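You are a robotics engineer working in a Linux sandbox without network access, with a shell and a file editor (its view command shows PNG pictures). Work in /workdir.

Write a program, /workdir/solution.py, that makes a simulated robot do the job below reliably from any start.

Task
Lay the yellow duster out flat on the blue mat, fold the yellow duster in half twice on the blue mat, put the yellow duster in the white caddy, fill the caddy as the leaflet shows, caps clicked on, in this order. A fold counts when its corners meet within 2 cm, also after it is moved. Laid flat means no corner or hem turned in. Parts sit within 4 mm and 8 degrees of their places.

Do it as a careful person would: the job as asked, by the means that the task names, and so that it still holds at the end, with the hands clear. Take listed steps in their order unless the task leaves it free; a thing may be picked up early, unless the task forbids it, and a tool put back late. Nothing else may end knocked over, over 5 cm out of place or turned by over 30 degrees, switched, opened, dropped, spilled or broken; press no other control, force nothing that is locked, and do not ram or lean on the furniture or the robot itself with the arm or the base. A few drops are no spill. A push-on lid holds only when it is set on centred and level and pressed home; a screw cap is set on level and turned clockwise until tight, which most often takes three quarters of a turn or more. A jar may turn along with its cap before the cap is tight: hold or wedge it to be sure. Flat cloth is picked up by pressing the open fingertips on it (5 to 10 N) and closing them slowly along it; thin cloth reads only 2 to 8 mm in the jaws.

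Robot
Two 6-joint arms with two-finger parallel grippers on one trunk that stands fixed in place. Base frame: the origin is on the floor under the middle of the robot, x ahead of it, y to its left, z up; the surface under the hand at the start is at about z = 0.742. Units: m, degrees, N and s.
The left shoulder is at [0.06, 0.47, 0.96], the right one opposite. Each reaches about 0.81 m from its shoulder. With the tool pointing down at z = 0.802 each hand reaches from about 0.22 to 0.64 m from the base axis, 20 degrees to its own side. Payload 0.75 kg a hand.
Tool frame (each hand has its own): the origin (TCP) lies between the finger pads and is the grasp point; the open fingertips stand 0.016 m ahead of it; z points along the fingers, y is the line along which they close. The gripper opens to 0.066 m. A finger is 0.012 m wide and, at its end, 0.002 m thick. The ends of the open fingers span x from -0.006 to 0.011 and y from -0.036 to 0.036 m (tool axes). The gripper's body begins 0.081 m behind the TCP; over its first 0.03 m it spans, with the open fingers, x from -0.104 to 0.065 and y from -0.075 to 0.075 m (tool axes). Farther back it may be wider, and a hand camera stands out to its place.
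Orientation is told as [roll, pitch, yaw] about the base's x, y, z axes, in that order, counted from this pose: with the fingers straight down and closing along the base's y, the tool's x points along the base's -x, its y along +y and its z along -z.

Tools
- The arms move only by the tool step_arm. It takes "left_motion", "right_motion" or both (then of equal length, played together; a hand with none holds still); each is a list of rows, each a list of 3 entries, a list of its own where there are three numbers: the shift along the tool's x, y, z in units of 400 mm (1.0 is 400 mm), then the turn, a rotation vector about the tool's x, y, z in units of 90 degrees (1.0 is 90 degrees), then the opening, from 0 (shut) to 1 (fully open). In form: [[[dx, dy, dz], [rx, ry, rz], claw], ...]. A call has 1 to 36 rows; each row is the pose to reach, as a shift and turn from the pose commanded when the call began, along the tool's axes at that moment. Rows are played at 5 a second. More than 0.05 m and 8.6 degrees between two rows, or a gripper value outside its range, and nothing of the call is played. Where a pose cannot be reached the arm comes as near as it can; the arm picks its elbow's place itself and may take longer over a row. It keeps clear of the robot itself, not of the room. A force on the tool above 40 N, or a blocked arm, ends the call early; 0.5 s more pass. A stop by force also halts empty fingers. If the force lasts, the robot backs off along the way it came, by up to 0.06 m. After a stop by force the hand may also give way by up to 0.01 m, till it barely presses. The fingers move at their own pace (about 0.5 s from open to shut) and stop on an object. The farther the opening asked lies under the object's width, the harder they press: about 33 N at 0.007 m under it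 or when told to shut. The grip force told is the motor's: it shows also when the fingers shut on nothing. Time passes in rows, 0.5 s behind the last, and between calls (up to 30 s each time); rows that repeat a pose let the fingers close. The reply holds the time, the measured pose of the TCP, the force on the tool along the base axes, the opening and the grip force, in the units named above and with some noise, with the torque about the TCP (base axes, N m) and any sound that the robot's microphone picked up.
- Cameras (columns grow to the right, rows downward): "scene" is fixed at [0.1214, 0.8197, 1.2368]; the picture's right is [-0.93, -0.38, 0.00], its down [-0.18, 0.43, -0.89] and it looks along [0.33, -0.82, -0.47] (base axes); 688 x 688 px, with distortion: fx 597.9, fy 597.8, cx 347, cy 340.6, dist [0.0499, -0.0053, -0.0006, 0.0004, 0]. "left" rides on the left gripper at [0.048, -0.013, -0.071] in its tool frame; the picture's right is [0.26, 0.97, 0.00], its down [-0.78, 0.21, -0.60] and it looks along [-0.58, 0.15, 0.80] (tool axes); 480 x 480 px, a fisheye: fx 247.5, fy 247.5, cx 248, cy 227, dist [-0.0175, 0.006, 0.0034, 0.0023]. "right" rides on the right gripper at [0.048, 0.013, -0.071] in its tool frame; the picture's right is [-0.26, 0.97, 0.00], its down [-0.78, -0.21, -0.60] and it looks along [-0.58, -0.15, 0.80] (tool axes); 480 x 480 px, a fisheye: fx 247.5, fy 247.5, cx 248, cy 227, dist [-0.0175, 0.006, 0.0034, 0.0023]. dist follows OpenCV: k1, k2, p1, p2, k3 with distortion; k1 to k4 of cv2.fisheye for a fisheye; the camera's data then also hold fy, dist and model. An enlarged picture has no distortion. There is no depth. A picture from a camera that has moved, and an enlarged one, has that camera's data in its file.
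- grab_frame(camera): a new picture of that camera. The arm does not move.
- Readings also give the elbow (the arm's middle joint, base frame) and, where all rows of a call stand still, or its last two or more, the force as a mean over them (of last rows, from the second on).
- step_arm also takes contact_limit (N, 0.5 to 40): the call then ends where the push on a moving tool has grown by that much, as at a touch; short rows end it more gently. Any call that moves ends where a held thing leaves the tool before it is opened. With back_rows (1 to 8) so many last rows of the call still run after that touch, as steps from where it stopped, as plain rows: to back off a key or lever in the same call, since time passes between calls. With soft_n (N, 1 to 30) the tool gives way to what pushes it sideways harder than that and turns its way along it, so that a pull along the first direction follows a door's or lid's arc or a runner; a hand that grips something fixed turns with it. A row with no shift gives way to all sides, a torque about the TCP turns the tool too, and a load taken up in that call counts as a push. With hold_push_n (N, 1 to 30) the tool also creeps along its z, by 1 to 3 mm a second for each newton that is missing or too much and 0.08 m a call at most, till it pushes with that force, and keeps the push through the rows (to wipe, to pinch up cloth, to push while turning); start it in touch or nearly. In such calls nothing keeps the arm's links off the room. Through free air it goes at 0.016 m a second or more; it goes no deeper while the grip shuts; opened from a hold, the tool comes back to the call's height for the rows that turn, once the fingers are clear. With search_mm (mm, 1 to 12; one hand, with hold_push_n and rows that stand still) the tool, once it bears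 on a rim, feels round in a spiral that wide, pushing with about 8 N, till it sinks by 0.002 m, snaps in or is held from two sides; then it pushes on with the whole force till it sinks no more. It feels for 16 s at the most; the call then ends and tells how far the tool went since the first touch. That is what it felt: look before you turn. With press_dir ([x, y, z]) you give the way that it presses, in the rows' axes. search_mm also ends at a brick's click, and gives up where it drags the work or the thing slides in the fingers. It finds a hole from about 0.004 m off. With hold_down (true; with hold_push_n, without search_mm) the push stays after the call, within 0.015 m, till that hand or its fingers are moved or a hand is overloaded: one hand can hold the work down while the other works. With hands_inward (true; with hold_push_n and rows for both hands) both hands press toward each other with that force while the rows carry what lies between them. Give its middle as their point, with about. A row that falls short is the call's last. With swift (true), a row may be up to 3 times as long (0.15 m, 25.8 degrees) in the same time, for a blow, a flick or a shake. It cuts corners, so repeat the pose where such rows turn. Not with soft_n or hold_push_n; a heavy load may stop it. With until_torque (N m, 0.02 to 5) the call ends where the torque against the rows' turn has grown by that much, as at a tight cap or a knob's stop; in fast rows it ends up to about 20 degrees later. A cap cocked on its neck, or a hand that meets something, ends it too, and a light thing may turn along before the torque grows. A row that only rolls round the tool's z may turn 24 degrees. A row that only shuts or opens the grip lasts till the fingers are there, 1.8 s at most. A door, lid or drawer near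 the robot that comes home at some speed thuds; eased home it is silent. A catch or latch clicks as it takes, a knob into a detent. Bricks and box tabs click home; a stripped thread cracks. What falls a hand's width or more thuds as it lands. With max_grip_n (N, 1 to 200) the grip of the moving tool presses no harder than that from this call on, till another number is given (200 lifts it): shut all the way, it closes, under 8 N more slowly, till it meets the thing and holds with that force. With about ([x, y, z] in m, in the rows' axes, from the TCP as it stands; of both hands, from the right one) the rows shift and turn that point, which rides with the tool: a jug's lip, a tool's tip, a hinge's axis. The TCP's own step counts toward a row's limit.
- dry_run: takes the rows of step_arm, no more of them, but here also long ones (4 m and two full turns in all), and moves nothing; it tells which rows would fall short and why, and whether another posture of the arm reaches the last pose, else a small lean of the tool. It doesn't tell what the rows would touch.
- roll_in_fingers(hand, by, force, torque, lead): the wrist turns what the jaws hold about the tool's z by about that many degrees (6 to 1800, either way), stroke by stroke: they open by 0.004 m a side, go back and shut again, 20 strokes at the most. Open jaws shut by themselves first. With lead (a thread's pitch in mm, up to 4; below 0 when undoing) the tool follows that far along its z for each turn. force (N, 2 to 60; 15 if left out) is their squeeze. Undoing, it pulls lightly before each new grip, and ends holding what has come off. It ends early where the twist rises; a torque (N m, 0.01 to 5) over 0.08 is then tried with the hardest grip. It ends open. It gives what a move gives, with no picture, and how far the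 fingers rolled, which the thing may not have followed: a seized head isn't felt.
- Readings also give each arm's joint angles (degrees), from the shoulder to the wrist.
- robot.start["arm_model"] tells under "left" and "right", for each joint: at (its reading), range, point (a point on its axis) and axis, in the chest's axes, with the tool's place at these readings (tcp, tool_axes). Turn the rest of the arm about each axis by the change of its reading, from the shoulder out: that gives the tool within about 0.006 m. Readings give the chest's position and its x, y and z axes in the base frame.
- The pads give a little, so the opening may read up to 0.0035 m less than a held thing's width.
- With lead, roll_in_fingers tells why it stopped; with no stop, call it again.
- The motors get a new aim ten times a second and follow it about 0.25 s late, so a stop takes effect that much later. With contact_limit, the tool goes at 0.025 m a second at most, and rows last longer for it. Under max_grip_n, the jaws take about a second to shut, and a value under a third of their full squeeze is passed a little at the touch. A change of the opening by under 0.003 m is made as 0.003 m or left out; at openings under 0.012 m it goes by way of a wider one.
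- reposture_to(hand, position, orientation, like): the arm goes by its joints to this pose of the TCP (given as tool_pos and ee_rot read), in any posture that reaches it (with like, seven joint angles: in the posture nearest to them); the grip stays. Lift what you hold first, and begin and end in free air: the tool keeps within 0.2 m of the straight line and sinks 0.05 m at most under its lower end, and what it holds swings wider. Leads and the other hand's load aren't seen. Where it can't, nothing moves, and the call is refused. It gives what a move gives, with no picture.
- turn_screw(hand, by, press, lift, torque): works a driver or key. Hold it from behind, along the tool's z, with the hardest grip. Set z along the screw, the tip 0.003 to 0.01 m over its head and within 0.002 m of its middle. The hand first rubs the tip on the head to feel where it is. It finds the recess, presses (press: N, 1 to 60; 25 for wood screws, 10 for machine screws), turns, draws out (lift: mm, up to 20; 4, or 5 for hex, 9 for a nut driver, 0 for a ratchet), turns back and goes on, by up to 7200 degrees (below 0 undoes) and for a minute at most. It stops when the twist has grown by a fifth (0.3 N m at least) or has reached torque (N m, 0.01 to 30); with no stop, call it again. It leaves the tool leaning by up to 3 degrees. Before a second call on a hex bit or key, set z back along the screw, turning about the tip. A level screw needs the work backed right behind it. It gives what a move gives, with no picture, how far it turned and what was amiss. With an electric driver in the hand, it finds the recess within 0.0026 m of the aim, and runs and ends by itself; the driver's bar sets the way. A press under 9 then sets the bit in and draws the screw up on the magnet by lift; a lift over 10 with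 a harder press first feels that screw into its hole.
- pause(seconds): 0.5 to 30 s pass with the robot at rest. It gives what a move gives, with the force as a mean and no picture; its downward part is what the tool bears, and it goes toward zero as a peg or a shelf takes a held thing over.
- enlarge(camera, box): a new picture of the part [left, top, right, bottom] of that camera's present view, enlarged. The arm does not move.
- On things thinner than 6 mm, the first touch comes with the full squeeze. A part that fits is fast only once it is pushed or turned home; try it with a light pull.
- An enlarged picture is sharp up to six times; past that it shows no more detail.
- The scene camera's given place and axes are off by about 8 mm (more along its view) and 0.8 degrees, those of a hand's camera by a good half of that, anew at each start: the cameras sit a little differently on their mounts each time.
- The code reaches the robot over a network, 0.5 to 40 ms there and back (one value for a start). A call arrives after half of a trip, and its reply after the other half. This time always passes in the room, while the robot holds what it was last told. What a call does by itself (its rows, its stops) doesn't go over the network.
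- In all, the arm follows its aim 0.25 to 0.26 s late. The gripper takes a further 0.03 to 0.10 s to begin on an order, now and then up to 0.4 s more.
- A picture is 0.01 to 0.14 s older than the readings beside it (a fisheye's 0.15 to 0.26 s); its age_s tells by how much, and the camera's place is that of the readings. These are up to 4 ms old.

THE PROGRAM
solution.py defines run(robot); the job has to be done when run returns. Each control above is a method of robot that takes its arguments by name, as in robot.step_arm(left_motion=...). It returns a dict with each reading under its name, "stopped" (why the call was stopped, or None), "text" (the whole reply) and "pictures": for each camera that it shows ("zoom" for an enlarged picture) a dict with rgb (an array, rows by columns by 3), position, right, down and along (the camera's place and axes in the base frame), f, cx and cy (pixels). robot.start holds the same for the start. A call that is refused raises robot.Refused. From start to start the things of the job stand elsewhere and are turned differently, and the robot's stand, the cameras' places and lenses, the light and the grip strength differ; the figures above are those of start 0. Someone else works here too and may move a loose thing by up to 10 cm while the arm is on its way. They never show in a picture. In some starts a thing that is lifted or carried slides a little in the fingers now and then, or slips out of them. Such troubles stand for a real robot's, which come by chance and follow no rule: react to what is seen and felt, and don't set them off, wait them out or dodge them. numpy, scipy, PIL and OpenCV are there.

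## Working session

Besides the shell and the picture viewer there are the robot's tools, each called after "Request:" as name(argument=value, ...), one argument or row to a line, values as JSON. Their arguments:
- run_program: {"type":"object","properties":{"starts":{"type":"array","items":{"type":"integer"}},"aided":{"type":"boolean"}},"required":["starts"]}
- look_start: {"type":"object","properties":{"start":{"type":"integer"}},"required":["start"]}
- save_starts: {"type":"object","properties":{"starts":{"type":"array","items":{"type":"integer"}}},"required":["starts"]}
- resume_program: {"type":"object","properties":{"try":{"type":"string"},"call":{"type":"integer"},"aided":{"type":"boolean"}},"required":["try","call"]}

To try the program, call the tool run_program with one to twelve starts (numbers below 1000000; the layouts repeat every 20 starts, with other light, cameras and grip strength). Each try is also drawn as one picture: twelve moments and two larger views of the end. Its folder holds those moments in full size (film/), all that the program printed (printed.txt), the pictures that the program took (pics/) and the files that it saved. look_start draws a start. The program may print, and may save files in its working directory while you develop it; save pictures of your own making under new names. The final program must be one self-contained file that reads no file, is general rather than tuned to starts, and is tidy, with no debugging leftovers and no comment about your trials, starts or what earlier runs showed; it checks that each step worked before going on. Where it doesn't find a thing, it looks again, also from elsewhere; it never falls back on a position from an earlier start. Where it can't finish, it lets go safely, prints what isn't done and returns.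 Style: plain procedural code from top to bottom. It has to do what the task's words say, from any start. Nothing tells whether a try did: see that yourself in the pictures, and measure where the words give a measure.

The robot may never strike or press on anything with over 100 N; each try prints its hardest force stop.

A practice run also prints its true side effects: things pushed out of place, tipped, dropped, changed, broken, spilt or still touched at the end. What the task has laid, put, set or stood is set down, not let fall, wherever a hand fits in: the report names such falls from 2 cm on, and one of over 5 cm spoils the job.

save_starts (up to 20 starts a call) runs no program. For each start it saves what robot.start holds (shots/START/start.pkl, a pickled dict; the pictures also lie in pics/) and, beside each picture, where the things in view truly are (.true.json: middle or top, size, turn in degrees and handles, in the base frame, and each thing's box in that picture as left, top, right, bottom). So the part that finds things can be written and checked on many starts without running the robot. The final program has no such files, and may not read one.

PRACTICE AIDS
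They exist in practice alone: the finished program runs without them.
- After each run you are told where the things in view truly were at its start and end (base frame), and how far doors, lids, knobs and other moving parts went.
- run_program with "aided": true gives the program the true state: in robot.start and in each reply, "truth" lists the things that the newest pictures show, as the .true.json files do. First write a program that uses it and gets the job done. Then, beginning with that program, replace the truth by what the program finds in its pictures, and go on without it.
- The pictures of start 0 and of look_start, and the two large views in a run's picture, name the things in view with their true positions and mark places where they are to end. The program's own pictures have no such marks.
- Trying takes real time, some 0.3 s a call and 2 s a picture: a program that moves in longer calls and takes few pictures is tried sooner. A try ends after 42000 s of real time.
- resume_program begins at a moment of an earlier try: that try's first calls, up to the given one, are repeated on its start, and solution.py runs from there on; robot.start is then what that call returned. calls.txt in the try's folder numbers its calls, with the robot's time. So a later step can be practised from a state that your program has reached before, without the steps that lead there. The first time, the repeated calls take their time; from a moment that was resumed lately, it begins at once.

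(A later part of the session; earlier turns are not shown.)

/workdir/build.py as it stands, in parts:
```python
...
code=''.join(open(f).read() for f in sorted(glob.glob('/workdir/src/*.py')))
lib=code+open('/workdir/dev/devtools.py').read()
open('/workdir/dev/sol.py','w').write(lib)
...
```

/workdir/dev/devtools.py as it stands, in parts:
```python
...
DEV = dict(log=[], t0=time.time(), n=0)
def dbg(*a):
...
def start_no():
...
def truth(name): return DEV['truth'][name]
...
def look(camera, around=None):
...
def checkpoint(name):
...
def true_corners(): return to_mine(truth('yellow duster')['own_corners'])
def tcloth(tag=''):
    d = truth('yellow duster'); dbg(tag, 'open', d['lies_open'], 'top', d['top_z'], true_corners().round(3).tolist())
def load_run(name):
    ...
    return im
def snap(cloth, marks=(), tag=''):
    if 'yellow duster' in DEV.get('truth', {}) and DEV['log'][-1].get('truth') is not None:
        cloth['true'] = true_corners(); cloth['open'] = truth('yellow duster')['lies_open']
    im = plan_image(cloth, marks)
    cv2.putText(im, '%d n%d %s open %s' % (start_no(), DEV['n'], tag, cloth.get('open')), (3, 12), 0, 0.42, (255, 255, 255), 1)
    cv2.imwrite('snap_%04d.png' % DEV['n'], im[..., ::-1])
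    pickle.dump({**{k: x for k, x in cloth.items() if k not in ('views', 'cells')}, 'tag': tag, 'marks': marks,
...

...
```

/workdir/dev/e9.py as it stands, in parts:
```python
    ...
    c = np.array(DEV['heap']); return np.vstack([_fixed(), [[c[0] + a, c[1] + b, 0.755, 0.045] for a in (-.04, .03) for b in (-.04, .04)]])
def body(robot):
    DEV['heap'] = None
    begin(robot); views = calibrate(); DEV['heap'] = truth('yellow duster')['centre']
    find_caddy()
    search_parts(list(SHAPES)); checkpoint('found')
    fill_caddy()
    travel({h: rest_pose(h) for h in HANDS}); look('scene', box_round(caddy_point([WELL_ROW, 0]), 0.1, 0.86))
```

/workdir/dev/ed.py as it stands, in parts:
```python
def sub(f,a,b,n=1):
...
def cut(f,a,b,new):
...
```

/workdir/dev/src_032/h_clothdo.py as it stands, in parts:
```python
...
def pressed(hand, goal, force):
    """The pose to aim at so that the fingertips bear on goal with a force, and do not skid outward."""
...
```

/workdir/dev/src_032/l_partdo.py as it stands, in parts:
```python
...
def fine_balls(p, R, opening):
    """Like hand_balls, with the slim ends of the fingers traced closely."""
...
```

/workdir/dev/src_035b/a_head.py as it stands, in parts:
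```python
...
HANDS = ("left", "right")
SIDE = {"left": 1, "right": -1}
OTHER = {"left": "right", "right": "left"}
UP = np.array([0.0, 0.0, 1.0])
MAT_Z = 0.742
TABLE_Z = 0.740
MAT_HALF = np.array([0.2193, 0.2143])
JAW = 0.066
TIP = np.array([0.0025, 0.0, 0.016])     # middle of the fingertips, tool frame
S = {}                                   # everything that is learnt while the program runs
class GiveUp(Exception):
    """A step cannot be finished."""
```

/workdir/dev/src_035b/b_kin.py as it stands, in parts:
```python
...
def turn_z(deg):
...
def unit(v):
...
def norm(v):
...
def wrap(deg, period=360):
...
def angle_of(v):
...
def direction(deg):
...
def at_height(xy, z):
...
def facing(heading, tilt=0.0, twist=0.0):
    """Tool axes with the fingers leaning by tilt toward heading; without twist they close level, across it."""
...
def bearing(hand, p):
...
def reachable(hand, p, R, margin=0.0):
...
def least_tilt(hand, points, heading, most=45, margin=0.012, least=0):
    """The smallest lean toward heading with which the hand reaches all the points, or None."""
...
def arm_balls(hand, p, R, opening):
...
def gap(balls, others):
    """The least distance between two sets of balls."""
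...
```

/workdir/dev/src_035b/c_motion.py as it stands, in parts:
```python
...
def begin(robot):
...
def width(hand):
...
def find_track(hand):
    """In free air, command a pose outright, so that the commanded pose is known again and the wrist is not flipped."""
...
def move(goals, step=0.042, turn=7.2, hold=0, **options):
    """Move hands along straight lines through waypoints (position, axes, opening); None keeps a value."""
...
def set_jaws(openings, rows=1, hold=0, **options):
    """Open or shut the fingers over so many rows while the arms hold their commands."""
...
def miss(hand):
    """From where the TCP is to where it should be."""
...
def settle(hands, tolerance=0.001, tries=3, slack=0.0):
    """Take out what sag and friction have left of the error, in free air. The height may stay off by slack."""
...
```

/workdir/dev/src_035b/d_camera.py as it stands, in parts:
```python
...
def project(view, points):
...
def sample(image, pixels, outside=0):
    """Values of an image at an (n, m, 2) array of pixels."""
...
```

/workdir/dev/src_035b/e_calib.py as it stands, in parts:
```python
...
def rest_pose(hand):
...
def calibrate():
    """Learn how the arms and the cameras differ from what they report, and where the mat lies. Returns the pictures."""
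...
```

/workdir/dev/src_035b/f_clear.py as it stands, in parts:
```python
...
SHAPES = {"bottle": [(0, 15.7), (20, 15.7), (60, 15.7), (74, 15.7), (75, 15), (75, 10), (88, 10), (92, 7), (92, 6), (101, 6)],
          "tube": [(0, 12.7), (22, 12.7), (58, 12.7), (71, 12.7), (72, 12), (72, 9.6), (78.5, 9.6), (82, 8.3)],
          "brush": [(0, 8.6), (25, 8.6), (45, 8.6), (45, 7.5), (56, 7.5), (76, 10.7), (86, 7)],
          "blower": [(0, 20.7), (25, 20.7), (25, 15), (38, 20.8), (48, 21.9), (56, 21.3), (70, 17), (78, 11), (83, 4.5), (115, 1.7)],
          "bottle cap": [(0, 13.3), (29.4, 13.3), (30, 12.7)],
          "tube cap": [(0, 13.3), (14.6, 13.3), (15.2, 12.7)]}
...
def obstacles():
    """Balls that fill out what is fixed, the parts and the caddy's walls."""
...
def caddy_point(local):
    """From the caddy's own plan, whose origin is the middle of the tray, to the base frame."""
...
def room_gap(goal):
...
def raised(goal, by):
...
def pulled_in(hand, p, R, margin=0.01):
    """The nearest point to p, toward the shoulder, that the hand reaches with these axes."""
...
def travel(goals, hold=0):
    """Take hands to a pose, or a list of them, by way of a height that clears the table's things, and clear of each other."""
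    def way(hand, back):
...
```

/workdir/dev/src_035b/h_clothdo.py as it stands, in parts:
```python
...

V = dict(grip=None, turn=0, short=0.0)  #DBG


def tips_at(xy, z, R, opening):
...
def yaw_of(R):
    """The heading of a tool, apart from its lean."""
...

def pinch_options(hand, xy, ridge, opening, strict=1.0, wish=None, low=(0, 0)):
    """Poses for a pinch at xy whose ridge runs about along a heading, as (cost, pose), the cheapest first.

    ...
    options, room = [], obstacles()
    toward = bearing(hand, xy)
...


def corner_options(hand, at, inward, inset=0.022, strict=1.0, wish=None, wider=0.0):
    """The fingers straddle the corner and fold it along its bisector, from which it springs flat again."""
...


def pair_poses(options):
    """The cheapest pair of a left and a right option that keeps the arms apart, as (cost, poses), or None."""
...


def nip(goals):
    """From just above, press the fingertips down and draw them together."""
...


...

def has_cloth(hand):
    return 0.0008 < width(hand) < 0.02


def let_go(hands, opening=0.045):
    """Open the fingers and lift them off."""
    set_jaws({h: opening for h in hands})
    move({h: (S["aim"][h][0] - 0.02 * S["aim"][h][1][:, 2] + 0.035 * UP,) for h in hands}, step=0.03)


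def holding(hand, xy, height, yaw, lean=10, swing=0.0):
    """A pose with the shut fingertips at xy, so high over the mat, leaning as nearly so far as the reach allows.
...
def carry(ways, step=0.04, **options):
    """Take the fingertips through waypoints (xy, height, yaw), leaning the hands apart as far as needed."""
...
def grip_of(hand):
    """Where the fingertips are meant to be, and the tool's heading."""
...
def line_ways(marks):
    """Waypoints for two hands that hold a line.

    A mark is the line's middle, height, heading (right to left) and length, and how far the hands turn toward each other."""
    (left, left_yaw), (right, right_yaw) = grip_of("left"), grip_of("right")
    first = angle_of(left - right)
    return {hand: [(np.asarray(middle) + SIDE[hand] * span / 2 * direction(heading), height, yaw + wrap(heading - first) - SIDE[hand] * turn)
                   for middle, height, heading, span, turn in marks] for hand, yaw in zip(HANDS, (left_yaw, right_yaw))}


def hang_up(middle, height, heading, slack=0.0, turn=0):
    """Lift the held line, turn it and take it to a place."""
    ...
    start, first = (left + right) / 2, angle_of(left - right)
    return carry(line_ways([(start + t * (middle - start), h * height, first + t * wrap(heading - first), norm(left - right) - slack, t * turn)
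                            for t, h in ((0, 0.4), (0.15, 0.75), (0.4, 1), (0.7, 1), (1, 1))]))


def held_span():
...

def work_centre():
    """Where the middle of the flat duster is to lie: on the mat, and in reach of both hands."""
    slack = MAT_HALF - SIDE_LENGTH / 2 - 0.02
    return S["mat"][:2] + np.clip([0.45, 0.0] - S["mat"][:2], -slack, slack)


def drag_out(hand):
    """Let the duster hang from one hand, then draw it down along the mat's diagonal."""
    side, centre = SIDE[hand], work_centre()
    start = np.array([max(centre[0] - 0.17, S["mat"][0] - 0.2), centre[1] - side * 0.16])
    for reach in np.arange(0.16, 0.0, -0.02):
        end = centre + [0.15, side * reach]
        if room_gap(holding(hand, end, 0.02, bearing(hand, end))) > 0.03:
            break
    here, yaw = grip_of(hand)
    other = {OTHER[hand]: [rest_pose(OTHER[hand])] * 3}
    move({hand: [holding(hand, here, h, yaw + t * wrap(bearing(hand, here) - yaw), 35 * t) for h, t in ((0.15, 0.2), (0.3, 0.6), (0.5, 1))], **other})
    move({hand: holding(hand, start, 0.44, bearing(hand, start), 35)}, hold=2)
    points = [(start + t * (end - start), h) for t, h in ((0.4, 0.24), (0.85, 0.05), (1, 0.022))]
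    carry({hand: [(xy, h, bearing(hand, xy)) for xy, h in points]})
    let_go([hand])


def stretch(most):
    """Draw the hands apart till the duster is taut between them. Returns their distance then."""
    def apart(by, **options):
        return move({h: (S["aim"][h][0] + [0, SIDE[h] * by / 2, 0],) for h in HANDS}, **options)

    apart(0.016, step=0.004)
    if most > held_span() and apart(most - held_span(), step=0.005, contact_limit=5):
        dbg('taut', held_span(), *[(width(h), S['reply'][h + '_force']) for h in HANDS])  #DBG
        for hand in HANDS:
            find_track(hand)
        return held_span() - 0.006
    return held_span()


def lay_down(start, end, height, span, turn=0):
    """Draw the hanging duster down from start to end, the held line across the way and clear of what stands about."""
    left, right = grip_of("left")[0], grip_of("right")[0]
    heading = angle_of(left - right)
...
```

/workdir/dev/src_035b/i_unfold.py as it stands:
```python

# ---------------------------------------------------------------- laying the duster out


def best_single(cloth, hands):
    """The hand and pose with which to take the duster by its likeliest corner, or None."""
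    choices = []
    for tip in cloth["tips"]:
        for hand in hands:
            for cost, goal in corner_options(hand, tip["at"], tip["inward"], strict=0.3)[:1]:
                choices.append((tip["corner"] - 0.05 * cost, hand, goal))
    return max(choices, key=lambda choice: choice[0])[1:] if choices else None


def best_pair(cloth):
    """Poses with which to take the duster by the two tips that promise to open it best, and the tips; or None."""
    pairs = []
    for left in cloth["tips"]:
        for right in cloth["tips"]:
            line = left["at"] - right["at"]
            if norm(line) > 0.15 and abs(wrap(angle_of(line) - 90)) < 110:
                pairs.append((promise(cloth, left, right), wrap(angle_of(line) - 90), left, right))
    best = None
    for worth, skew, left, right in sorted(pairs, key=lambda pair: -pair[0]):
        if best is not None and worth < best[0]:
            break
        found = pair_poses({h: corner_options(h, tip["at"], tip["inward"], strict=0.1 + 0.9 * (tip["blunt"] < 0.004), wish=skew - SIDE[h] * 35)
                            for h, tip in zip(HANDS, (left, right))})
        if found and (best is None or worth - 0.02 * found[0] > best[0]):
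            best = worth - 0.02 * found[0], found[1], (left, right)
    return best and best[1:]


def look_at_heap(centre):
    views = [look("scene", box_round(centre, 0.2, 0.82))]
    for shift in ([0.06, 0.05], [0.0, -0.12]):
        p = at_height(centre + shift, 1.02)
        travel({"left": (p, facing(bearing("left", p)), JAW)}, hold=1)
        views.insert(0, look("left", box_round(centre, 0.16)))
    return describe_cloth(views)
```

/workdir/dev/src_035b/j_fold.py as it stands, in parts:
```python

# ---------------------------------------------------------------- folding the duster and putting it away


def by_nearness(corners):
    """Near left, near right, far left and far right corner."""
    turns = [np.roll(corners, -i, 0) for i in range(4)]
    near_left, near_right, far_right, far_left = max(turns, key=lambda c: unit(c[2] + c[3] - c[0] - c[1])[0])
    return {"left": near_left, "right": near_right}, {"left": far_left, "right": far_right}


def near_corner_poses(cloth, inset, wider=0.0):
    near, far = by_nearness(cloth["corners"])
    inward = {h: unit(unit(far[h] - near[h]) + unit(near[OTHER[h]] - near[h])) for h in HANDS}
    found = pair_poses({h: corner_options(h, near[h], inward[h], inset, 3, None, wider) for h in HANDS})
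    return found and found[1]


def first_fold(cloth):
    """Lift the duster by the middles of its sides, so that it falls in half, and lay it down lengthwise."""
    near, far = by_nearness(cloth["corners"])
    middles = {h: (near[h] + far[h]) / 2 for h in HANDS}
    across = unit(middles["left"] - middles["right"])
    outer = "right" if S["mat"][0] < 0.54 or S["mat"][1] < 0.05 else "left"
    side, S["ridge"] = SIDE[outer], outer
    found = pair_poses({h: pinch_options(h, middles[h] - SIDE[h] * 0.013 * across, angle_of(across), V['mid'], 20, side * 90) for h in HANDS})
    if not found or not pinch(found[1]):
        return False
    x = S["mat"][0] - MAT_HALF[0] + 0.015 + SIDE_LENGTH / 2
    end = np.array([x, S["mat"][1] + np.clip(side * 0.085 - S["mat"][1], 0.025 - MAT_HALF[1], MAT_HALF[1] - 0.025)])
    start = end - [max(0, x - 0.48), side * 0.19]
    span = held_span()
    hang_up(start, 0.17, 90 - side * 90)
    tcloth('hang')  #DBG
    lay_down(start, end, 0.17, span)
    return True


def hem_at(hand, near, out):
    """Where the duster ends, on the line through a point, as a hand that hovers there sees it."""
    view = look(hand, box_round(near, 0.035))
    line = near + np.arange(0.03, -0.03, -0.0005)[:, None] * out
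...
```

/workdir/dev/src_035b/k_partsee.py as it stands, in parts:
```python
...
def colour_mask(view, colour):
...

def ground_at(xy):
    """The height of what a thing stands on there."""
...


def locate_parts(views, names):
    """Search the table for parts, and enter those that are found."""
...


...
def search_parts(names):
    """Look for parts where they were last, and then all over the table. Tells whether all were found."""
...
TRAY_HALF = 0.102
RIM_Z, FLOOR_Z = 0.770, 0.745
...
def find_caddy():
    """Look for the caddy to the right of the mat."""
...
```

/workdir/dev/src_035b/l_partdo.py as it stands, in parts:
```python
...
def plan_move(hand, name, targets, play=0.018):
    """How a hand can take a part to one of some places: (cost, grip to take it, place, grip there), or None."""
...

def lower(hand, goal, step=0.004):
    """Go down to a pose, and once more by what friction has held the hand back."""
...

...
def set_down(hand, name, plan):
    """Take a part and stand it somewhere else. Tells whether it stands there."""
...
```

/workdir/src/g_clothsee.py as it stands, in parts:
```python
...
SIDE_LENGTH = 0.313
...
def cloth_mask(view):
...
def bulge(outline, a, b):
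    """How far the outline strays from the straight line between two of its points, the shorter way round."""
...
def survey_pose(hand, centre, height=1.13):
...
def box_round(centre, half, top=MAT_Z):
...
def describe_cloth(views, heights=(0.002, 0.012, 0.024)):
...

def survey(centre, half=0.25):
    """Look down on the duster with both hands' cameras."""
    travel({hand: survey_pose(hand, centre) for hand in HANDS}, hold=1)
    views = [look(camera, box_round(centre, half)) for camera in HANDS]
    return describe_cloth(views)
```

```bash
cd /workdir && PYTHONPATH=dev python3 - <<'E'
from ed import *
cut('g_clothsee.py','def survey(',None,'''def survey(centre, half=0.25):
    """Look down on the duster from two places: with both hands, or with one where it lies to a side."""
    if abs(centre[1]) < 0.21:
        travel({hand: survey_pose(hand, centre) for hand in HANDS}, hold=1)
        return describe_cloth([look(hand, box_round(centre, half)) for hand in HANDS])
    hand, views = "left" if centre[1] > 0 else "right", []
    for shift in ([0.06, 0.05], [0.0, -0.12]):
        R = facing(bearing(hand, centre), 8)
        p = pulled_in(hand, at_height(centre + np.multiply(shift, [1, SIDE[hand]]), 1.02), R)
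        travel({hand: (p, R, JAW), OTHER[hand]: rest_pose(OTHER[hand])}, hold=1)
        views.append(look(hand, box_round(centre, 0.7 * half)))
    return describe_cloth(views)


def find_cloth(near, half=0.25):
    """Look for the duster about a place, and then all over the table."""
    for spot in [near] + list(S["mat"][:2] + np.array([[0, 0], [-0.1, 0.34], [-0.05, -0.34], [0.15, 0.3]])):
        cloth = survey(spot, half)
        if cloth is not None and np.abs(cloth["outline"] - spot).max() > 0.96 * half:
            cloth = survey(cloth["centre"], 0.28)
        if cloth is not None:
            return cloth
        half = 0.3
    raise GiveUp("the duster was not found")


def on_mat(points, margin=0.0):
    return (np.abs((points - S["mat"][:2]) @ turn_z(S["mat"][2])[:2, :2]) < MAT_HALF - margin).all()


def ground_at(xy):
    """The height of what a thing lies or stands on there."""
    if "caddy" in S and np.abs((xy[:2] - S["caddy"][:2]) @ turn_z(S["caddy"][2])[:2, :2]).max() < TRAY_HALF:
        return FLOOR_Z
    return MAT_Z if on_mat(xy[:2]) else TABLE_Z
''')
cut('k_partsee.py','def ground_at(','def locate_parts(','')
sub('h_clothdo.py',"V = dict(grip=None, turn=0, short=0.0)  #DBG\n","V = {}  #DBG\nCLOTH_GRIP = 18\n")
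cut('h_clothdo.py','def pinch_options(','def corner_options(','''def pinch_options(hand, xy, ridge, opening, strict=1.0, wish=None):
    """Poses for a pinch at xy whose ridge runs about along a heading, as (cost, pose), the cheapest first.

    The fingers catch best when they lean."""
    options, room = [], obstacles()
    toward, ground = bearing(hand, xy), ground_at(xy)
    for off in np.r_[-90:270:15, -7.5, 7.5, 172.5, 187.5]:
        heading = toward + wrap(ridge + off - toward)
        least = least_tilt(hand, [at_height(xy, ground + 0.01), at_height(xy, ground + 0.06)], heading, margin=0.006)
        for tilt in [] if least is None else sorted({max(least, tilt) for tilt in (0, 12, 18, 24, 27, 30, 36, 42)}):
            goal = tips_at(xy, ground + 0.0055 * np.sin(np.radians(tilt)) - 0.001, facing(heading, tilt), opening)
            clear = min(gap(fine_balls(*raised(goal, z)), room) for z in (0, 0.04))
            if clear > 0.002 and reachable(hand, *goal[:2]):
                cost = strict * (wrap(off, 180) / 25) ** 2 + ((tilt - 18) / (40 if tilt > 18 else 14)) ** 2 + 2 * max(0, 1 - clear / 0.025) ** 2
                options.append((cost + (wrap(heading - (toward if wish is None else wish)) / 90) ** 2, goal))
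    return sorted(options, key=lambda option: option[0])


''')
cut('h_clothdo.py','def corner_options(','def pair_poses(','''def corner_options(hand, at, inward, inset, opening, strict=1.0, wish=None):
    """The fingers straddle the corner and fold it along its bisector, from which it springs flat again."""
    return pinch_options(hand, at + inset * inward, angle_of(inward), opening, strict, wish)


''')
cut('h_clothdo.py','def nip(','def has_cloth(','''def shifted(hands, shifts):
    return {hand: (S["aim"][hand][0] + at_height(shifts[hand], 0),) for hand in hands}


def press_down(goals, force):
    """From just above, bring the fingertips to bear. Tells whether that went without a stop."""
    settle(list(goals), 0.002, 1)
    return not move({hand: pressed(hand, goal, force) for hand, goal in goals.items()}, step=0.008)


def nip(goals, force, gives):
    """Press the fingertips down, slide them by what the pinch takes up of the cloth, and draw them together."""
    if press_down(goals, force):
        if gives:
            move(shifted(goals, gives), step=0.006)
        for _ in range(3):
            set_jaws({hand: 0.0 for hand in goals}, hold=1, max_grip_n=CLOTH_GRIP)
            if all(width(hand) < 0.0008 or S["reply"][hand + "_grip_force"] > 0.7 * CLOTH_GRIP for hand in goals):
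                break
    dbg('nip', *[(h[0], round(np.degrees(np.arccos(-g[1][2, 2]))), round(yaw_of(g[1])), width(h), S['reply'][h + '_grip_force'], (miss(h) * 1000).round().tolist()) for h, g in goals.items()])  #DBG


def approach(goals):
    """Take hands to just above their poses, and an idle hand out of the way."""
    ways = {hand: [raised(goal, 0.05), raised(goal, 0.02), raised(goal, 0.011)] for hand, goal in goals.items()}
    travel({hand: ways.get(hand, rest_pose(hand)) for hand in HANDS})


def pinch(goals, gives=None):
    """Pinch up the duster. Tells whether every hand has cloth; if not, all let go."""
    approach(goals)
    nip(goals, 6, gives)
    missed = {hand: goal for hand, goal in goals.items() if not has_cloth(hand)}
    if missed:
        move({hand: (goal[0] + 0.02 * UP,) for hand, goal in missed.items()}, step=0.02)
        set_jaws({hand: goal[2] for hand, goal in missed.items()})
        move({hand: raised(goal, 0.011) for hand, goal in missed.items()}, step=0.02)
        nip(missed, 10, gives)
    if all(has_cloth(hand) for hand in goals):
        move({hand: (at_height(S["aim"][hand][0], goal[0][2] + 0.025), goal[1]) for hand, goal in goals.items()}, step=0.02)
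    if all(has_cloth(hand) for hand in goals):
        return True
    dbg('MISSED')  #DBG
    let_go(goals)
    return False


def unpinch(goals, slides=None):
    """Press the held cloth down and spread the fingers on it, so that the ridge between them lies flat again."""
    shut = {hand: (*goal[:2], 0.0) for hand, goal in goals.items()}
    move({hand: raised(goal, 0.011) for hand, goal in shut.items()}, step=0.01)
    press_down(shut, V['unp'])
    set_jaws({hand: goal[2] for hand, goal in goals.items()}, rows=4, hold=1)
    if slides:
        move(shifted(goals, slides), step=0.006)
    move({hand: (S["aim"][hand][0] + 0.045 * UP,) for hand in goals}, step=0.02)


def stroke(goals, slides):
    """Slide the uppermost layer of the duster with the fingertips."""
    approach(goals)
    if press_down({hand: raised(goal, 0.002) for hand, goal in goals.items()}, 2.5):
        move(shifted(goals, slides), step=0.005)
    move({hand: (S["aim"][hand][0] + 0.04 * UP,) for hand in goals}, step=0.02)


''')
cut('h_clothdo.py','def work_centre(',None,'''def work_centre():
    """Where the middle of the flat duster is to lie: on the mat, in reach of both hands, and away from the parts."""
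    slack = MAT_HALF - SIDE_LENGTH / 2 - 0.02
    return S["mat"][:2] + np.clip([0.45, min(0.0, S["mat"][1] - 0.015)] - S["mat"][:2], -slack, slack)


def drag_out(hand):
    """Let the duster hang from one hand, then draw it down along the mat's diagonal."""
    side, centre = SIDE[hand], work_centre()
    start = np.array([max(centre[0] - 0.15, S["mat"][0] - 0.18), centre[1] - side * 0.14])
    for reach in np.arange(0.16, 0.0, -0.02):
        end = centre + [0.15, side * reach]
        if room_gap(holding(hand, end, 0.02, bearing(hand, end))) > 0.04:
            break
    here, yaw = grip_of(hand)
    other = {OTHER[hand]: [rest_pose(OTHER[hand])] * 3}
    move({hand: [holding(hand, here, h, yaw + t * wrap(bearing(hand, here) - yaw), 35 * t) for h, t in ((0.15, 0.2), (0.3, 0.6), (0.5, 1))], **other})
    if has_cloth(hand):
        move({hand: holding(hand, start, 0.44, bearing(hand, start), 35)}, hold=2)
        points = [(start + t * (end - start), h) for t, h in ((0.4, 0.24), (0.85, 0.05), (1, 0.022))]
        carry({hand: [(xy, h, bearing(hand, xy)) for xy, h in points]})
    held = has_cloth(hand)
    let_go([hand])
    return held


def stretch(most):
    """Draw the hands apart till the duster is taut between them. Returns their distance then."""
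    def apart(by, **options):
        return move({h: (S["aim"][h][0] + [0, SIDE[h] * by / 2, 0],) for h in HANDS}, **options)

    apart(0.016, step=0.004)
    if most > held_span() and apart(most - held_span(), step=0.005, contact_limit=5):
        dbg('taut', round(held_span(), 3))  #DBG
        for hand in HANDS:
            find_track(hand)
        return held_span() - 0.006
    return held_span()


def lay_down(start, end, height, heading, span, hold=0):
    """Draw the hanging duster down from start to end, with the held line clear of what stands about."""
    aside = 0.5 * np.sign(S["mat"][1] - end[1] - 0.02) * direction(heading)
    for slack in np.arange(0, max(0.001, span - 0.29), 0.02):
        marks = [(start + t * (end - start) + t * slack * aside, max(0.022, h * height), heading, span - min(1, 1.3 * t) * slack)
                 for t, h in ((0.05, 0.88), (0.45, 0.46), (0.86, 0.11), (1, 0))]
        ways = line_ways(marks)
        if min(room_gap(holding(hand, *point)[:2] + (0.045,)) for hand in HANDS for point in ways[hand][1:]) > 0.015:
            break
    carry(ways, step=0.035, hold=hold)
    dbg('laid', round(slack, 2), *[(width(h), (miss(h) * 1000).round().tolist()) for h in HANDS])  #DBG


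def still_held():
    """Tells whether both hands still have the duster. If only one has, that one lays it down."""
    holders = [hand for hand in HANDS if has_cloth(hand)]
    if len(holders) < 2:
        dbg('LOST', holders)  #DBG
        let_go([hand for hand in HANDS if hand not in holders])
    if len(holders) == 1:
        drag_out(holders[0])
    return len(holders) == 2
''')
sub('h_clothdo.py','''    A mark is the line's middle, height, heading (right to left) and length, and how far the hands turn toward each other."""''','''    A mark is the line's middle, height, heading (right to left) and length."""''')
sub('h_clothdo.py','yaw + wrap(heading - first) - SIDE[hand] * turn)','yaw + wrap(heading - first))')
sub('h_clothdo.py','for middle, height, heading, span, turn in marks]','for middle, height, heading, span in marks]')
sub('h_clothdo.py','def hang_up(middle, height, heading, slack=0.0, turn=0):','def hang_up(middle, height, heading, slack=0.0, **options):')
sub('h_clothdo.py','norm(left - right) - slack, t * turn)','norm(left - right) - slack)')
sub('h_clothdo.py','(0.7, 1), (1, 1))]))','(0.7, 1), (1, 1))]), **options)')
sub('h_clothdo.py','''    move({h: (S["aim"][h][0] - 0.02 * S["aim"][h][1][:, 2] + 0.035 * UP,) for h in hands}, step=0.03)''','''    move({h: (S["aim"][h][0] - 0.02 * S["aim"][h][1][:, 2] + 0.04 * UP,) for h in hands}, step=0.03)''')
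open('src/i_unfold.py','w').write('''

# ---------------------------------------------------------------- laying the duster out


def by_nearness(corners):
    """The near and the far corners of a quadrangle, each by the hand on its side."""
    turns = [np.roll(corners, -i, 0) for i in range(4)]
    near_left, near_right, far_right, far_left = max(turns, key=lambda c: unit(c[2] + c[3] - c[0] - c[1])[0])
    return {"left": near_left, "right": near_right}, {"left": far_left, "right": far_right}


def is_corner(cloth, point):
    return any(norm(tip["at"] - point) < 0.011 and 60 < tip["angle"] < 112 for tip in cloth["tips"])


def is_hem(cloth, a, b, shortest):
    return is_corner(cloth, a) and is_corner(cloth, b) and shortest < norm(a - b) < SIDE_LENGTH + 0.02 and bulge(cloth["outline"], a, b) < 0.022


def is_square(cloth, share, shortest):
    corners = cloth["corners"]
    return cloth["share"] > share and all(is_hem(cloth, a, b, shortest) for a, b in zip(corners, np.roll(corners, 1, 0)))


def fetch(cloth, toward, attempt):
    """Take the duster by one corner, if it can be the farthest toward a direction, and drag it out on the mat."""
    inset, opening = ((0.022, 0.04), (0.032, 0.05), (0.045, 0.04))[attempt % 3]
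    tips = sorted(cloth["tips"], key=lambda tip: 0.0006 * max(0, tip["angle"] - 110) - tip["at"] @ toward)
    for tip in tips + [dict(at=cloth["centre"], inward=-toward)]:
        hands = sorted(HANDS, key=lambda hand: SIDE[hand] * (-0.08 - tip["at"][1]))
        for hand in hands if (tip["at"] + inset * tip["inward"])[0] > S["mat"][0] - MAT_HALF[0] + 0.01 else []:
            for _, goal in corner_options(hand, tip["at"], tip["inward"], inset, opening, 0.3)[:1]:
                snap(cloth, {hand: goal}, 'fetch')  #DBG
                return pinch({hand: goal}) and drag_out(hand)
    return False


def promise(cloth, a, b, kite):
    """How well the duster should open when it hangs from two tips. What hung lowest last time lies nearest, and is a true corner."""
    length = norm(a["at"] - b["at"])
    sharp = np.prod([np.interp(tip["angle"], [100, 140], [1, 0.5]) for tip in (a, b)])
    if kite:
        return np.exp((length - 0.4) / 0.05) * sharp
    lowest = min(a["at"][0], b["at"][0]) - cloth["outline"][:, 0].min()
    return (sharp * np.exp(-((length - 0.295) / 0.07) ** 2) * np.interp(lowest, [0.01, 0.1], [1, 0.6])
            * np.interp(bulge(cloth["outline"], a["at"], b["at"]), [0.01, 0.06], [1, 0.4]))


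def best_pair(cloth, kite, attempt):
    """Poses with which to take the duster by the two tips that promise most, or None.

    Where two corners may lie on each other, the pinch is set back so that it takes the upper one alone."""
    pairs = [(promise(cloth, left, right, kite), left, right) for left in cloth["tips"] for right in cloth["tips"]
             if norm(left["at"] - right["at"]) > 0.15 and abs(wrap(angle_of(left["at"] - right["at"]) - 90)) < 100]
    best = None
    for worth, left, right in sorted(pairs, key=lambda pair: -pair[0]):
        if best is not None and worth < best[0]:
            break
        skew, options = wrap(angle_of(left["at"] - right["at"]) - 90), {}
        for hand, tip in zip(HANDS, (left, right)):
            doubled = not kite and cloth["share"] < 0.7 and tip["angle"] > 72
            inset, opening = (((0.038, 0.036), (0.055, 0.04), (0.022, 0.036)) if doubled else ((0.025, 0.044), (0.035, 0.05), (0.02, 0.044)))[attempt % 3]
            options[hand] = corner_options(hand, tip["at"], tip["inward"], inset, opening, 0.3, skew - SIDE[hand] * 35)
        found = pair_poses(options)
        if found and (best is None or worth * (1 - 0.03 * found[0]) > best[0]):
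            best = worth * (1 - 0.03 * found[0]), found[1]
    return best and best[1]


def spread_away(goals):
    """Lift the duster by two points and lay it down away from the robot; aslant if it hangs by its diagonal."""
    centre = work_centre()
    near = np.array([max(0.27, centre[0] - 0.21), centre[1]])
    if not pinch(goals):
        return False
    hang_up(near, 0.33, 90, 0.02)
    if not still_held():
        return False
    span = stretch(0.39)
    if span < 0.325:
        lay_down(near, centre + [0.15, 0], 0.33, 90, span)
    else:
        carry(line_ways([(near + [0.01, 0.04], 0.27, 62, span)]))
        lay_down(near + [0.01, 0.04], centre + [0.07, 0], 0.27, 62, span)
    let_go(HANDS)
    return True


def near_corner_poses(corners, inset, opening, gives=None):
    near, far = by_nearness(corners)
    inward = {h: unit(unit(far[h] - near[h]) + unit(near[OTHER[h]] - near[h])) for h in HANDS}
    found = pair_poses({h: corner_options(h, near[h] + (gives[h] if gives else 0), inward[h], inset, opening, 3) for h in HANDS})
    return found and found[1]


def square_at(centre, turn=0.0):
    return centre + SIDE_LENGTH / 2 * np.array([[-1, -1], [1, -1], [1, 1], [-1, 1]]) @ turn_z(turn)[:2, :2].T


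def spread_toward(cloth, attempt):
    """Lift the duster by its near corners, lay it down toward the robot and spread the corners out again."""
    inset, opening = V['inset'] + 0.004 * (attempt % 2), V['open'] + 0.006 * (attempt % 2)
    centre, near = work_centre(), by_nearness(cloth["corners"])[0]
    goals = near_corner_poses(cloth["corners"], inset, opening)
    ends = near_corner_poses(square_at(centre), inset, opening, {h: np.array([0, -SIDE[h] * V['give']]) for h in HANDS})
    snap(cloth, goals, 'toward')  #DBG
    if not goals or not ends or not pinch(goals, {h: (V['give'] + 0.002) * unit(near[OTHER[h]] - near[h]) for h in HANDS}):
        return False
    far = np.array([min(centre[0] + 0.21, 0.69), centre[1]])
    span = SIDE_LENGTH - inset * 2 ** 0.5 - 2 * V['give']
    hang_up(far, 0.32, 90, held_span() - span)
    if not still_held():
        return False
    lay_down(far, centre + [inset / 2 ** 0.5 - SIDE_LENGTH / 2 + 0.008, 0], 0.32, 90, span)
    if V['unp']:
        unpinch(ends, {h: np.array([-0.004, SIDE[h] * (V['give'] + 0.005)]) for h in HANDS})
    else:
        let_go(HANDS)
    return True


def smooth(cloth):
    """Stroke the corners out to where they lie when the duster is flat."""
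    corners = cloth["corners"]
    spokes = (corners - corners.mean(0)) @ [1, 1j]
    ideal = square_at(corners.mean(0), np.degrees(np.angle((spokes * 1j ** -np.arange(4)).sum())) + 135)
    for row, ideal_row in zip(by_nearness(corners), by_nearness(ideal)):
        inward = {h: unit(corners.mean(0) - row[h]) for h in HANDS}
        pulls = {h: ideal_row[h] - row[h] for h in HANDS}
        found = pair_poses({h: corner_options(h, row[h], inward[h], 0.028, 0.01, 0) for h in HANDS})
        dbg('smooth', *[(pulls[h] * 1000).round().tolist() for h in HANDS])  #DBG
        if found and max(-pulls[h] @ inward[h] for h in HANDS) > 0.005:
            stroke(found[1], {h: 1.3 * pulls[h] - 0.007 * inward[h] for h in HANDS})


def lay_flat(cloth, toward):
    """Open the duster out, beginning with its corner that lies toward a direction. Returns what is seen of it when it is flat."""
    last, best, idle, finals = None, 0.0, 9, 0
    for step in range(V['steps']):
        near = by_nearness(cloth["corners"])[0]
        best, idle = (cloth["share"], 0) if last and cloth["share"] > best + 0.08 else (best, idle + 1)
        dbg('STEP', step, last, round(cloth['share'], 3), (norm(cloth['corners'] - np.roll(cloth['corners'], 1, 0)) * 1000).round().tolist(), [is_corner(cloth, c) for c in cloth['corners']], tgaps())  #DBG
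        if is_square(cloth, 0.97 - 0.005 * min(finals, 5), 0.299 - 0.001 * min(finals, 5)) and on_mat(cloth["corners"]):
            return cloth
        if idle > 5 or not on_mat(cloth["centre"], 0.06):
            last, best = "kite" if fetch(cloth, toward, step) else None, 0.0
            toward = direction(180 + 40 * (step % 3 - 1)) if last else toward
        elif last != "smoothed" and is_square(cloth, 0.915, 0.28) and on_mat(cloth["corners"]):
            snap(cloth, {}, 'smooth')  #DBG
            smooth(cloth)
            last = "smoothed"
        elif cloth["share"] > 0.72 and is_hem(cloth, near["left"], near["right"], 0.285 if last == "laid" else 0.295) and last != "missed":
            last = "spread" if spread_toward(cloth, finals) else "missed"
            finals += 1
        else:
            goals = best_pair(cloth, last == "kite", idle)
            snap(cloth, goals, 'pair')  #DBG
            last = "laid" if goals and spread_away(goals) else last
        cloth = find_cloth(work_centre() if last else cloth["centre"])
    raise GiveUp("the duster does not lie flat")
''')
open('src/j_fold.py','w').write('''

# ---------------------------------------------------------------- folding the duster and putting it away


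def closed_side():
    """The hand on whose side the first fold comes to lie."""
    return "right" if S["mat"][1] < 0.035 else "left"


def first_fold(cloth):
    """Lift the duster by the middles of its sides, so that it falls in half, and lay it down lengthwise."""
    near, far = by_nearness(cloth["corners"])
    middles = {h: (near[h] + far[h]) / 2 for h in HANDS}
    across, side = unit(middles["left"] - middles["right"]), SIDE[closed_side()]
    found = pair_poses({h: pinch_options(h, middles[h] - SIDE[h] * V['mid_in'] * across, angle_of(across), V['mid'], 20, side * 90) for h in HANDS})
    snap(cloth, found[1], 'flat')  #DBG
    if not found or not pinch(found[1]):
        return False
    tcloth('pinched')  #DBG
    x, span = max(S["mat"][0] - MAT_HALF[0] + 0.015, 0.275) + SIDE_LENGTH / 2, held_span()
    across = np.sqrt(0.785 ** 2 - (x + span / 2 - S["shoulder"]["left"][0]) ** 2) - S["shoulder"]["left"][1]
    y = S["mat"][1] + np.clip(side * max(0.15, 0.22 - across) - S["mat"][1], 0.025 - MAT_HALF[1], MAT_HALF[1] - 0.025)
    start = np.array([x, y - side * 0.22])
    hang_up(start, 0.17, 90 - side * 90, hold=2)
    tcloth('hang')  #DBG
    if not still_held():
        return False
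    lay_down(start, np.array([x, y]), 0.17, 90 - side * 90, span, 1)
    tcloth('down')  #DBG
    let_go(HANDS)
    return True


def hover_pose(hand, at, inward):
    """A pose from which the hand's camera sees the hems at a point from outside, or None."""
    for height in (0.05, 0.08, 0.11):
        for swing in (0, 15, -15, 30, -30, 45, -45, 60, -60):
            for tilt in (36, 42, 30, 24, 18):
                goal = tips_at(at, MAT_Z + height, facing(angle_of(inward) + swing, tilt), JAW)
                if reachable(hand, *goal[:2], 0.004) and gap(arm_balls(hand, *goal), obstacles()) > 0.01:
                    return goal
    return None


def close_look(hand, at, inward, half=0.04):
    goal = hover_pose(hand, at, inward)
    if goal is None:
        return None
    travel({hand: goal, OTHER[hand]: rest_pose(OTHER[hand])}, hold=1)
    return look(hand, box_round(at + 0.015 * inward, half))


def hem_at(view, near, out):
    """Where the duster ends, on the line through a point."""
    line = near + np.arange(0.03, -0.03, -0.0005)[:, None] * out
    seen = sample(cloth_mask(view).astype(np.float32), project(view, np.c_[line, np.full(len(line), MAT_Z + 0.001)])[None])[0]
    return line[np.argmax(seen > 0.5)]


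def second_fold(cloth):
    """Lift the strip by its middle, so that it falls in half, and lay it down away from the robot.

    At the open side the upper layer is pushed back first, so that the fingertips bear on the lower one and pinch up both."""
    near, far = by_nearness(cloth["corners"])
    closed, loose = closed_side(), OTHER[closed_side()]
    middles = {h: (near[h] + far[h]) / 2 for h in HANDS}
    out = unit(middles[loose] - middles[closed])
    push = pinch_options(loose, middles[loose] - 0.015 * out, angle_of(out), V['m_open'], 3)
    if not push:
        return False
    stroke({loose: push[0][1]}, {loose: -V['back'] * out})
    move({loose: raised((push[0][1][0] - at_height(0.01 * out, 0), *push[0][1][1:]), 0.05)}, step=0.02, hold=1)
    edge = hem_at(look(loose, box_round(middles[loose], 0.04)), middles[loose], out)
    tcloth('pushed')  #DBG
    found = pair_poses({closed: pinch_options(closed, middles[closed] + V['c_in'] * out, angle_of(out), V['c_open'], 20),
                        loose: [o for o in pinch_options(loose, edge - V['m_in'] * out, angle_of(out), V['m_open'], 20) if -o[1][1][2, 2] < 0.92]})
    snap(cloth, found and found[1], 'strip')  #DBG
    if not found or not pinch(found[1]):
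        return False
    move({h: (S['aim'][h][0] + 0.025 * UP,) for h in HANDS}, step=0.02, hold=1); look(loose, box_round(middles[loose], 0.06)); tcloth('both')  #DBG
    span = held_span() - 0.003
    middle = (grip_of("left")[0] + grip_of("right")[0]) / 2
    y = max(S["mat"][1] - MAT_HALF[1] + 0.105, -0.085 if closed == "right" else 0.0)
    end = np.array([max(0.51, S["mat"][0] - MAT_HALF[0] + 0.18), y])
    start = end - [0.24, 0]
    carry(line_ways([(middle, 0.11, 90, span), ((middle + start) / 2, 0.17, 90, span), (start, 0.17, 90, span)]), step=0.025, hold=2)
    look('scene', box_round(start, 0.12, 0.95)); tcloth('hang')  #DBG
    if not still_held():
        return False
    carry(line_ways([(start + t * (end - start), h, 90, span) for t, h in ((0.08, 0.145), (0.35, 0.10), (0.6, 0.055), (0.8, 0.03), (1, 0.022))]), step=0.025, hold=1)
    tcloth('down')  #DBG
    let_go(HANDS)
    return True


def put_away(cloth):
    """Take the folded duster up by a corner and lay it in the tray, with its four loose corners toward the right shoulder."""
    near, far = by_nearness(cloth["corners"])
    centre, loose = cloth["corners"].mean(0), V['put'] == 'stack'
    at = near[OTHER[closed_side()]] if loose else far[closed_side()]
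    options = corner_options("right", at, unit(centre - at), *((V['inset3'], V['open3']) if loose else (0.028, 0.04)), 3, angle_of((centre - at) * (1 if loose else -1)))
    snap(cloth, {'right': options[0][1]} if options else {}, 'packet')  #DBG
    if not options or not pinch({"right": options[0][1]}):
        return False
    tcloth('lifted')  #DBG
    here, yaw = grip_of("right")
    heading = S["caddy"][2] + (225 if loose else 45)
    turn = wrap(heading - angle_of(at - centre))
    out, tray = direction(heading), caddy_point([0.006, 0.006])
    start, end = tray - (norm(at - centre) + 0.003) * out, tray + norm(here - centre) * out
    length = norm(end - start)
    carry({"right": [(here + 0.4 * (centre - here), 0.5 * length, yaw), (centre, length + 0.06, yaw + turn / 3), (start, length + 0.06, yaw + turn)]}, step=0.03, hold=2)
    tcloth('over'); look('scene', box_round(start, 0.15, 1.0))  #DBG
    carry({"right": [(start + t * (end - start), max(0.03, h * length), yaw + turn) for t, h in ((0, 1.08), (0.15, 0.85), (0.6, 0.42), (0.97, 0))]}, step=0.025)
    tcloth('down')  #DBG
    if V['put_unp'] and has_cloth("right"):
        unpinch({"right": tips_at(end, FLOOR_Z + 0.003, facing(yaw + turn, 8), 0.04)})
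    else:
        move({"right": holding("right", end, 0.016, yaw + turn)}, step=0.01)
        let_go(["right"], 0.04)
    return True
''')
sub('l_partdo.py','''def lower(hand''','''def spots_beside_mat(name, views, avoid):
    """Bare places on the table to the left of the mat that are away from the other parts and from a point."""
    others = [place[0][:2] for other, place in S["parts"].items() if other != name]
    spots = [S["mat"][:2] + [x, MAT_HALF[1] + y] for y in np.arange(0.07, 0.2, 0.02) for x in np.arange(-0.05, 0.26, 0.02)]
    room = [min(norm(np.array(others + [np.zeros(2)]) - xy).min(), norm(avoid - xy) - 0.07, 0.1) for xy in spots]
    bare = [max(sample(colour_mask(view, "plain").astype(np.float32), project(view, box_round(xy, 0.03, TABLE_Z))[None]).mean() for view in views) for xy in spots]
    return [(at_height(spots[i], TABLE_Z), UP) for i in np.argsort(np.negative(room), kind="stable") if room[i] > 0.055 and bare[i] > 0.9]


def clear_mat(views, avoid):
    """Stand aside what is on the mat."""
    for name in SHAPES:
        for attempt in range(3):
            if name in S["parts"] and not on_mat(S["parts"][name][0][:2], 0.01):
                break
            if name in S["parts"] or search_parts([name]):
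                plan = plan_move("left", name, spots_beside_mat(name, views, avoid)[:25])
                dbg('clear', name, plan and (round(plan[0], 2), np.round(plan[1], 3), plan[2][0].round(3)))  #DBG
                if plan and on_mat(S["parts"][name][0][:2], 0.01):
                    set_down("left", name, plan)


def lower(hand''')
sub('dev/devtools.py',"def snap(cloth, marks=(), tag=''):\n","""def tgaps():
    if 'yellow duster' not in DEV.get('truth', {}): return ''
    C = true_corners(); return truth('yellow duster')['lies_open'], np.round([norm(C[i] - C[j]) * 1000 for i, j in ((0, 1), (1, 2), (2, 3), (3, 0), (0, 2), (1, 3))]).astype(int).tolist()
def snap(cloth, marks=(), tag=''):
    marks = [g[0] + g[1] @ TIP for g in marks.values()] if isinstance(marks, dict) else marks or ()
""")
sub('dev/devtools.py',"""def tcloth(tag=''):
    d = truth('yellow duster'); dbg(tag, 'open', d['lies_open'], 'top', d['top_z'], true_corners().round(3).tolist())""","""def tcloth(tag=''):
    if 'yellow duster' in DEV.get('truth', {}): dbg('T', tag, *tgaps(), ((true_corners() - [0, 0, MAT_Z]) * 1000).round().astype(int).tolist())""")
open('dev/e11.py','w').write('''def body(robot):
    k=start_no()//20%12
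    V.update(steps=12,unp=[4,4,0][k%3],give=[0.008,0.003][k//3%2],inset=0.018,open=0.032,mid=[0.044,0.032][k%2],mid_in=0.013,
             c_in=0.022,c_open=0.034,back=[0.033,0.026][k//2%2],m_in=0.014,m_open=0.04,inset3=0.025,open3=0.06,put=['stack','closed'][k//6],put_unp=k%2)
    begin(robot); views=calibrate(); dbg(V)
    heap=describe_cloth(views)
    find_caddy(); search_parts(list(SHAPES)); clear_mat(views,heap['centre'])
    cloth=lay_flat(find_cloth(heap['centre']),unit([1,-0.35])); checkpoint('flat'); tcloth('FLAT')
    loose=OTHER[closed_side()]
    for _ in range(2):
        ok=first_fold(cloth); cloth=find_cloth(work_centre())
        if ok: break
    tcloth('FOLD1'); checkpoint('f1')
    near,far=by_nearness(cloth['corners'])
    for row,other in ((near,far),(far,near)):
        v=close_look(loose,row[loose],unit(unit(other[loose]-row[loose])+unit(row[closed_side()]-row[loose]))); dbg('close',v is not None)
    if cloth['share']>0.6: return
    ok=second_fold(cloth); cloth=find_cloth(work_centre()); tcloth('FOLD2'); checkpoint('f2')
    at=by_nearness(cloth['corners'])[0][loose]; close_look(loose,at,unit(cloth['centre']-at))
    if cloth['share']>0.33: snap(cloth,(),'bad'); return
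    put_away(cloth)
    cloth=survey(S['caddy'][:2]); tcloth('TRAY'); snap(cloth,(),'tray'); checkpoint('tray')
    at=by_nearness(cloth['corners'])[0]['right']; close_look('right',at,unit(cloth['centre']-at))
''')
E
python3 build.py dev/e11.py; cat dev/mock.py; cat dev/m6.py
```

```text
# kinematic stand-in for checking code paths offline: python3 dev/mock.py
import sys; sys.path.insert(0,'/workdir/dev')
import sol
from sol import *
def mock(mat):
    log,vs=load_run('006_start4'); S['mat']=np.array([*mat,0.]); S['caddy']=S['mat']+[-.047,-.335,0]; S['parts']={}
    for h in HANDS: S['offset'][h]*=0
    def send(rows,**o):
        n=len(next(iter(rows.values()))); S['reply']['t']+=0.5+0.2*n
        for i in range(n):
            for h,r in rows.items():
                p,R,op=r[i]; q=inverse(h,p,R,S['joints'][h]); q=q+sag(h,q)-FRICTION*S['lead'][h]
                if np.abs(q-S['joints'][h]).max()>0.6: print('   JUMP',h,np.degrees(S['joints'][h]).round(),np.degrees(q).round())
                S['joints'][h]=q; S['command'][h]=(p,R); S['reply'][h+'_grip_width']=max(op,0.002); S['reply'][h+'_grip_force']=30
                if norm(forward(h,inverse(h,p,R))[0]-p)>0.002: print('   UNREACH',h,p)
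            g=arms_gap(*[(*pose(h),width(h)) for h in HANDS]); S['ming']=min(S.get('ming',1),g)
    global pinch
    if not hasattr(sol,'_p'): sol._p=sol.pinch
    def pinch(g): print('  ',[(h[0],int(np.degrees(np.arccos(-v[1][2,2]))),int(yaw_of(v[1])),round(np.degrees(v[1][2,1]))) for h,v in g.items()]); return sol._p(g)
    sol.pinch=pinch; sol.send=send; sol.look=lambda *a:None; sol.tcloth=lambda *a:None
    sol.dbg=lambda *a: print('  ',*a) if a[0] in('short','lean','put') else None
def fake(corners):
    c=np.array(corners,float); return dict(corners=c,centre=c.mean(0))
def rect(c,a,b): return fake([c+[-a,b],c+[-a,-b],c+[a,-b],c+[a,b]])
def step(name,f,*a):
    travel({h:survey_pose(h,work_centre()) for h in HANDS}); t=S['reply']['t']; S['ming']=1
    r=f(*a); print(name,bool(r),'t %.1f gap %.3f'%(S['reply']['t']-t,S['ming']))
if __name__=='__main__':
  V.update(turn=45,mid=0.045,grip=15,inset=0.017,slack=0.008,skew=0,roll=4,outside=0.006)
  for mat in [(.466,-.09),(.466,.01),(.466,.11),(.516,.01),(.566,.11),(.566,-.04)]:
    mock(mat); print('MAT',mat); c=work_centre(); sq=rect(c,.15,.15)
    step('away',lambda:pinch(near_corner_poses(sq,.022)) and (spread_away() or 1))
    step('toward',lambda:pinch(near_corner_poses(sq,.017)) and (spread_toward() or 1))
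    step('fold1',first_fold,sq); y=grip_of('left')[0][1]; s=np.sign(y); x=mat[0]-.218+.165
    for V['second'],V['skew'] in (('two',0),('hang',0),('hang',35)): step('fold2'+V['second'],second_fold,rect(np.array([x,y-s*.072]),.15,.072))
    x=max(mat[0]-.218+.03,.35)
    for V['put'] in ('stack','closed','edge'): step('put'+V['put'],put_away,rect(np.array([x+.075,y-s*.072]),.075,.072),np.array([x+.15,y-s*.145]))
import sys; sys.path.insert(0,'/workdir/dev')
import sol
from sol import *
import glob
def mockparts(k):
    log,vs=load_run('030_start2406'); f=glob.glob('/workdir/shots/%d/**/*.true.json'%k,recursive=True)
    DEV['truth']={}
    for g in f:
        j=json.load(open(g)); j=j if isinstance(j,list) else j.get('things',j)
        for t in j: DEV['truth'].setdefault(t['name']+('2' if t['name']=='white caddy' and 'centre' in t else ''),t)
    S['mat']=np.r_[truth('blue mat')['top'][:2],0]; S['parts']={}; true_parts(); S['adrift']=set()
    for h in HANDS: S['offset'][h]*=0; S['aim'][h]=rest_pose(h); S['joints'][h]=inverse(h,*rest_pose(h)[:2]); S['command'][h]=rest_pose(h)[:2]
    S['reply']['t']=0; S['ming']=1
    def send(rows,**o):
        n=len(next(iter(rows.values()))); S['reply']['t']+=0.5+0.2*n
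        for i in range(n):
            for h,r in rows.items():
                p,R,op=r[i]; S['command'][h]=(p,R); q=inverse(h,p,R,S['joints'][h])
                if np.abs(q-S['joints'][h]).max()>0.6: print('   JUMP',h,np.degrees(S['joints'][h]).round(),np.degrees(q).round())
                if norm(forward(h,q)[0]-p)>0.002: print('   UNREACH',h,p)
                S['joints'][h]=q; S['reply'][h+'_grip_width']=op if op>0.001 else 2*PARTS[DEV['name']][0]-0.002
            S['ming']=min(S['ming'],arms_gap(*[(*pose(h),width(h)) for h in HANDS]))
    sol.send=send; sol.command_for=lambda h,q: forward(h,q)[:2]; sol.look=lambda h,*a:dict(tool=pose(h),p=np.zeros(3),camera=h)
    def refit(name,views,place,*a,**k): DEV['name']=name; return place
    sol.refit=refit; sol.well_in_view=lambda n,v:(well_floor(n),UP); sol.checkpoint=lambda *a:None; S.update({'last seen':{},'stowed':set(),'side shift':np.zeros(3),'clicks':0})
    pc=press_cap; sol.press_cap=lambda *a:pc(*a) or True; sol.true_off=lambda n:''; out=['-']
    sol.dbg=lambda *a: out.append('high' if a[0]=='carry high' else '%d'%(1000*a[1][1][2])) if a[0].startswith('carry') else out.append('w%d'%(a[1]*a[2])) if a[0]=='way in' and out[-1][0]!='w' else out.append(a[0]) if a[0]=='BACK' else None
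    sp=side_pose
    def side(t): g=sp(t); out.append('(%.2f)'%norm(g[0]-t)); return g
    sol.side_pose=side; t=time.time()
    if len(S['parts'])<6: print(k,'missing'); return
    fill_caddy(); print(k,'cpu %.0f sim %.0f gap %.3f'%(time.time()-t,S['reply']['t'],S['ming']),' '.join(out)); sol.side_pose=sp
for k in sys.argv[1:]: mockparts(int(k))
```

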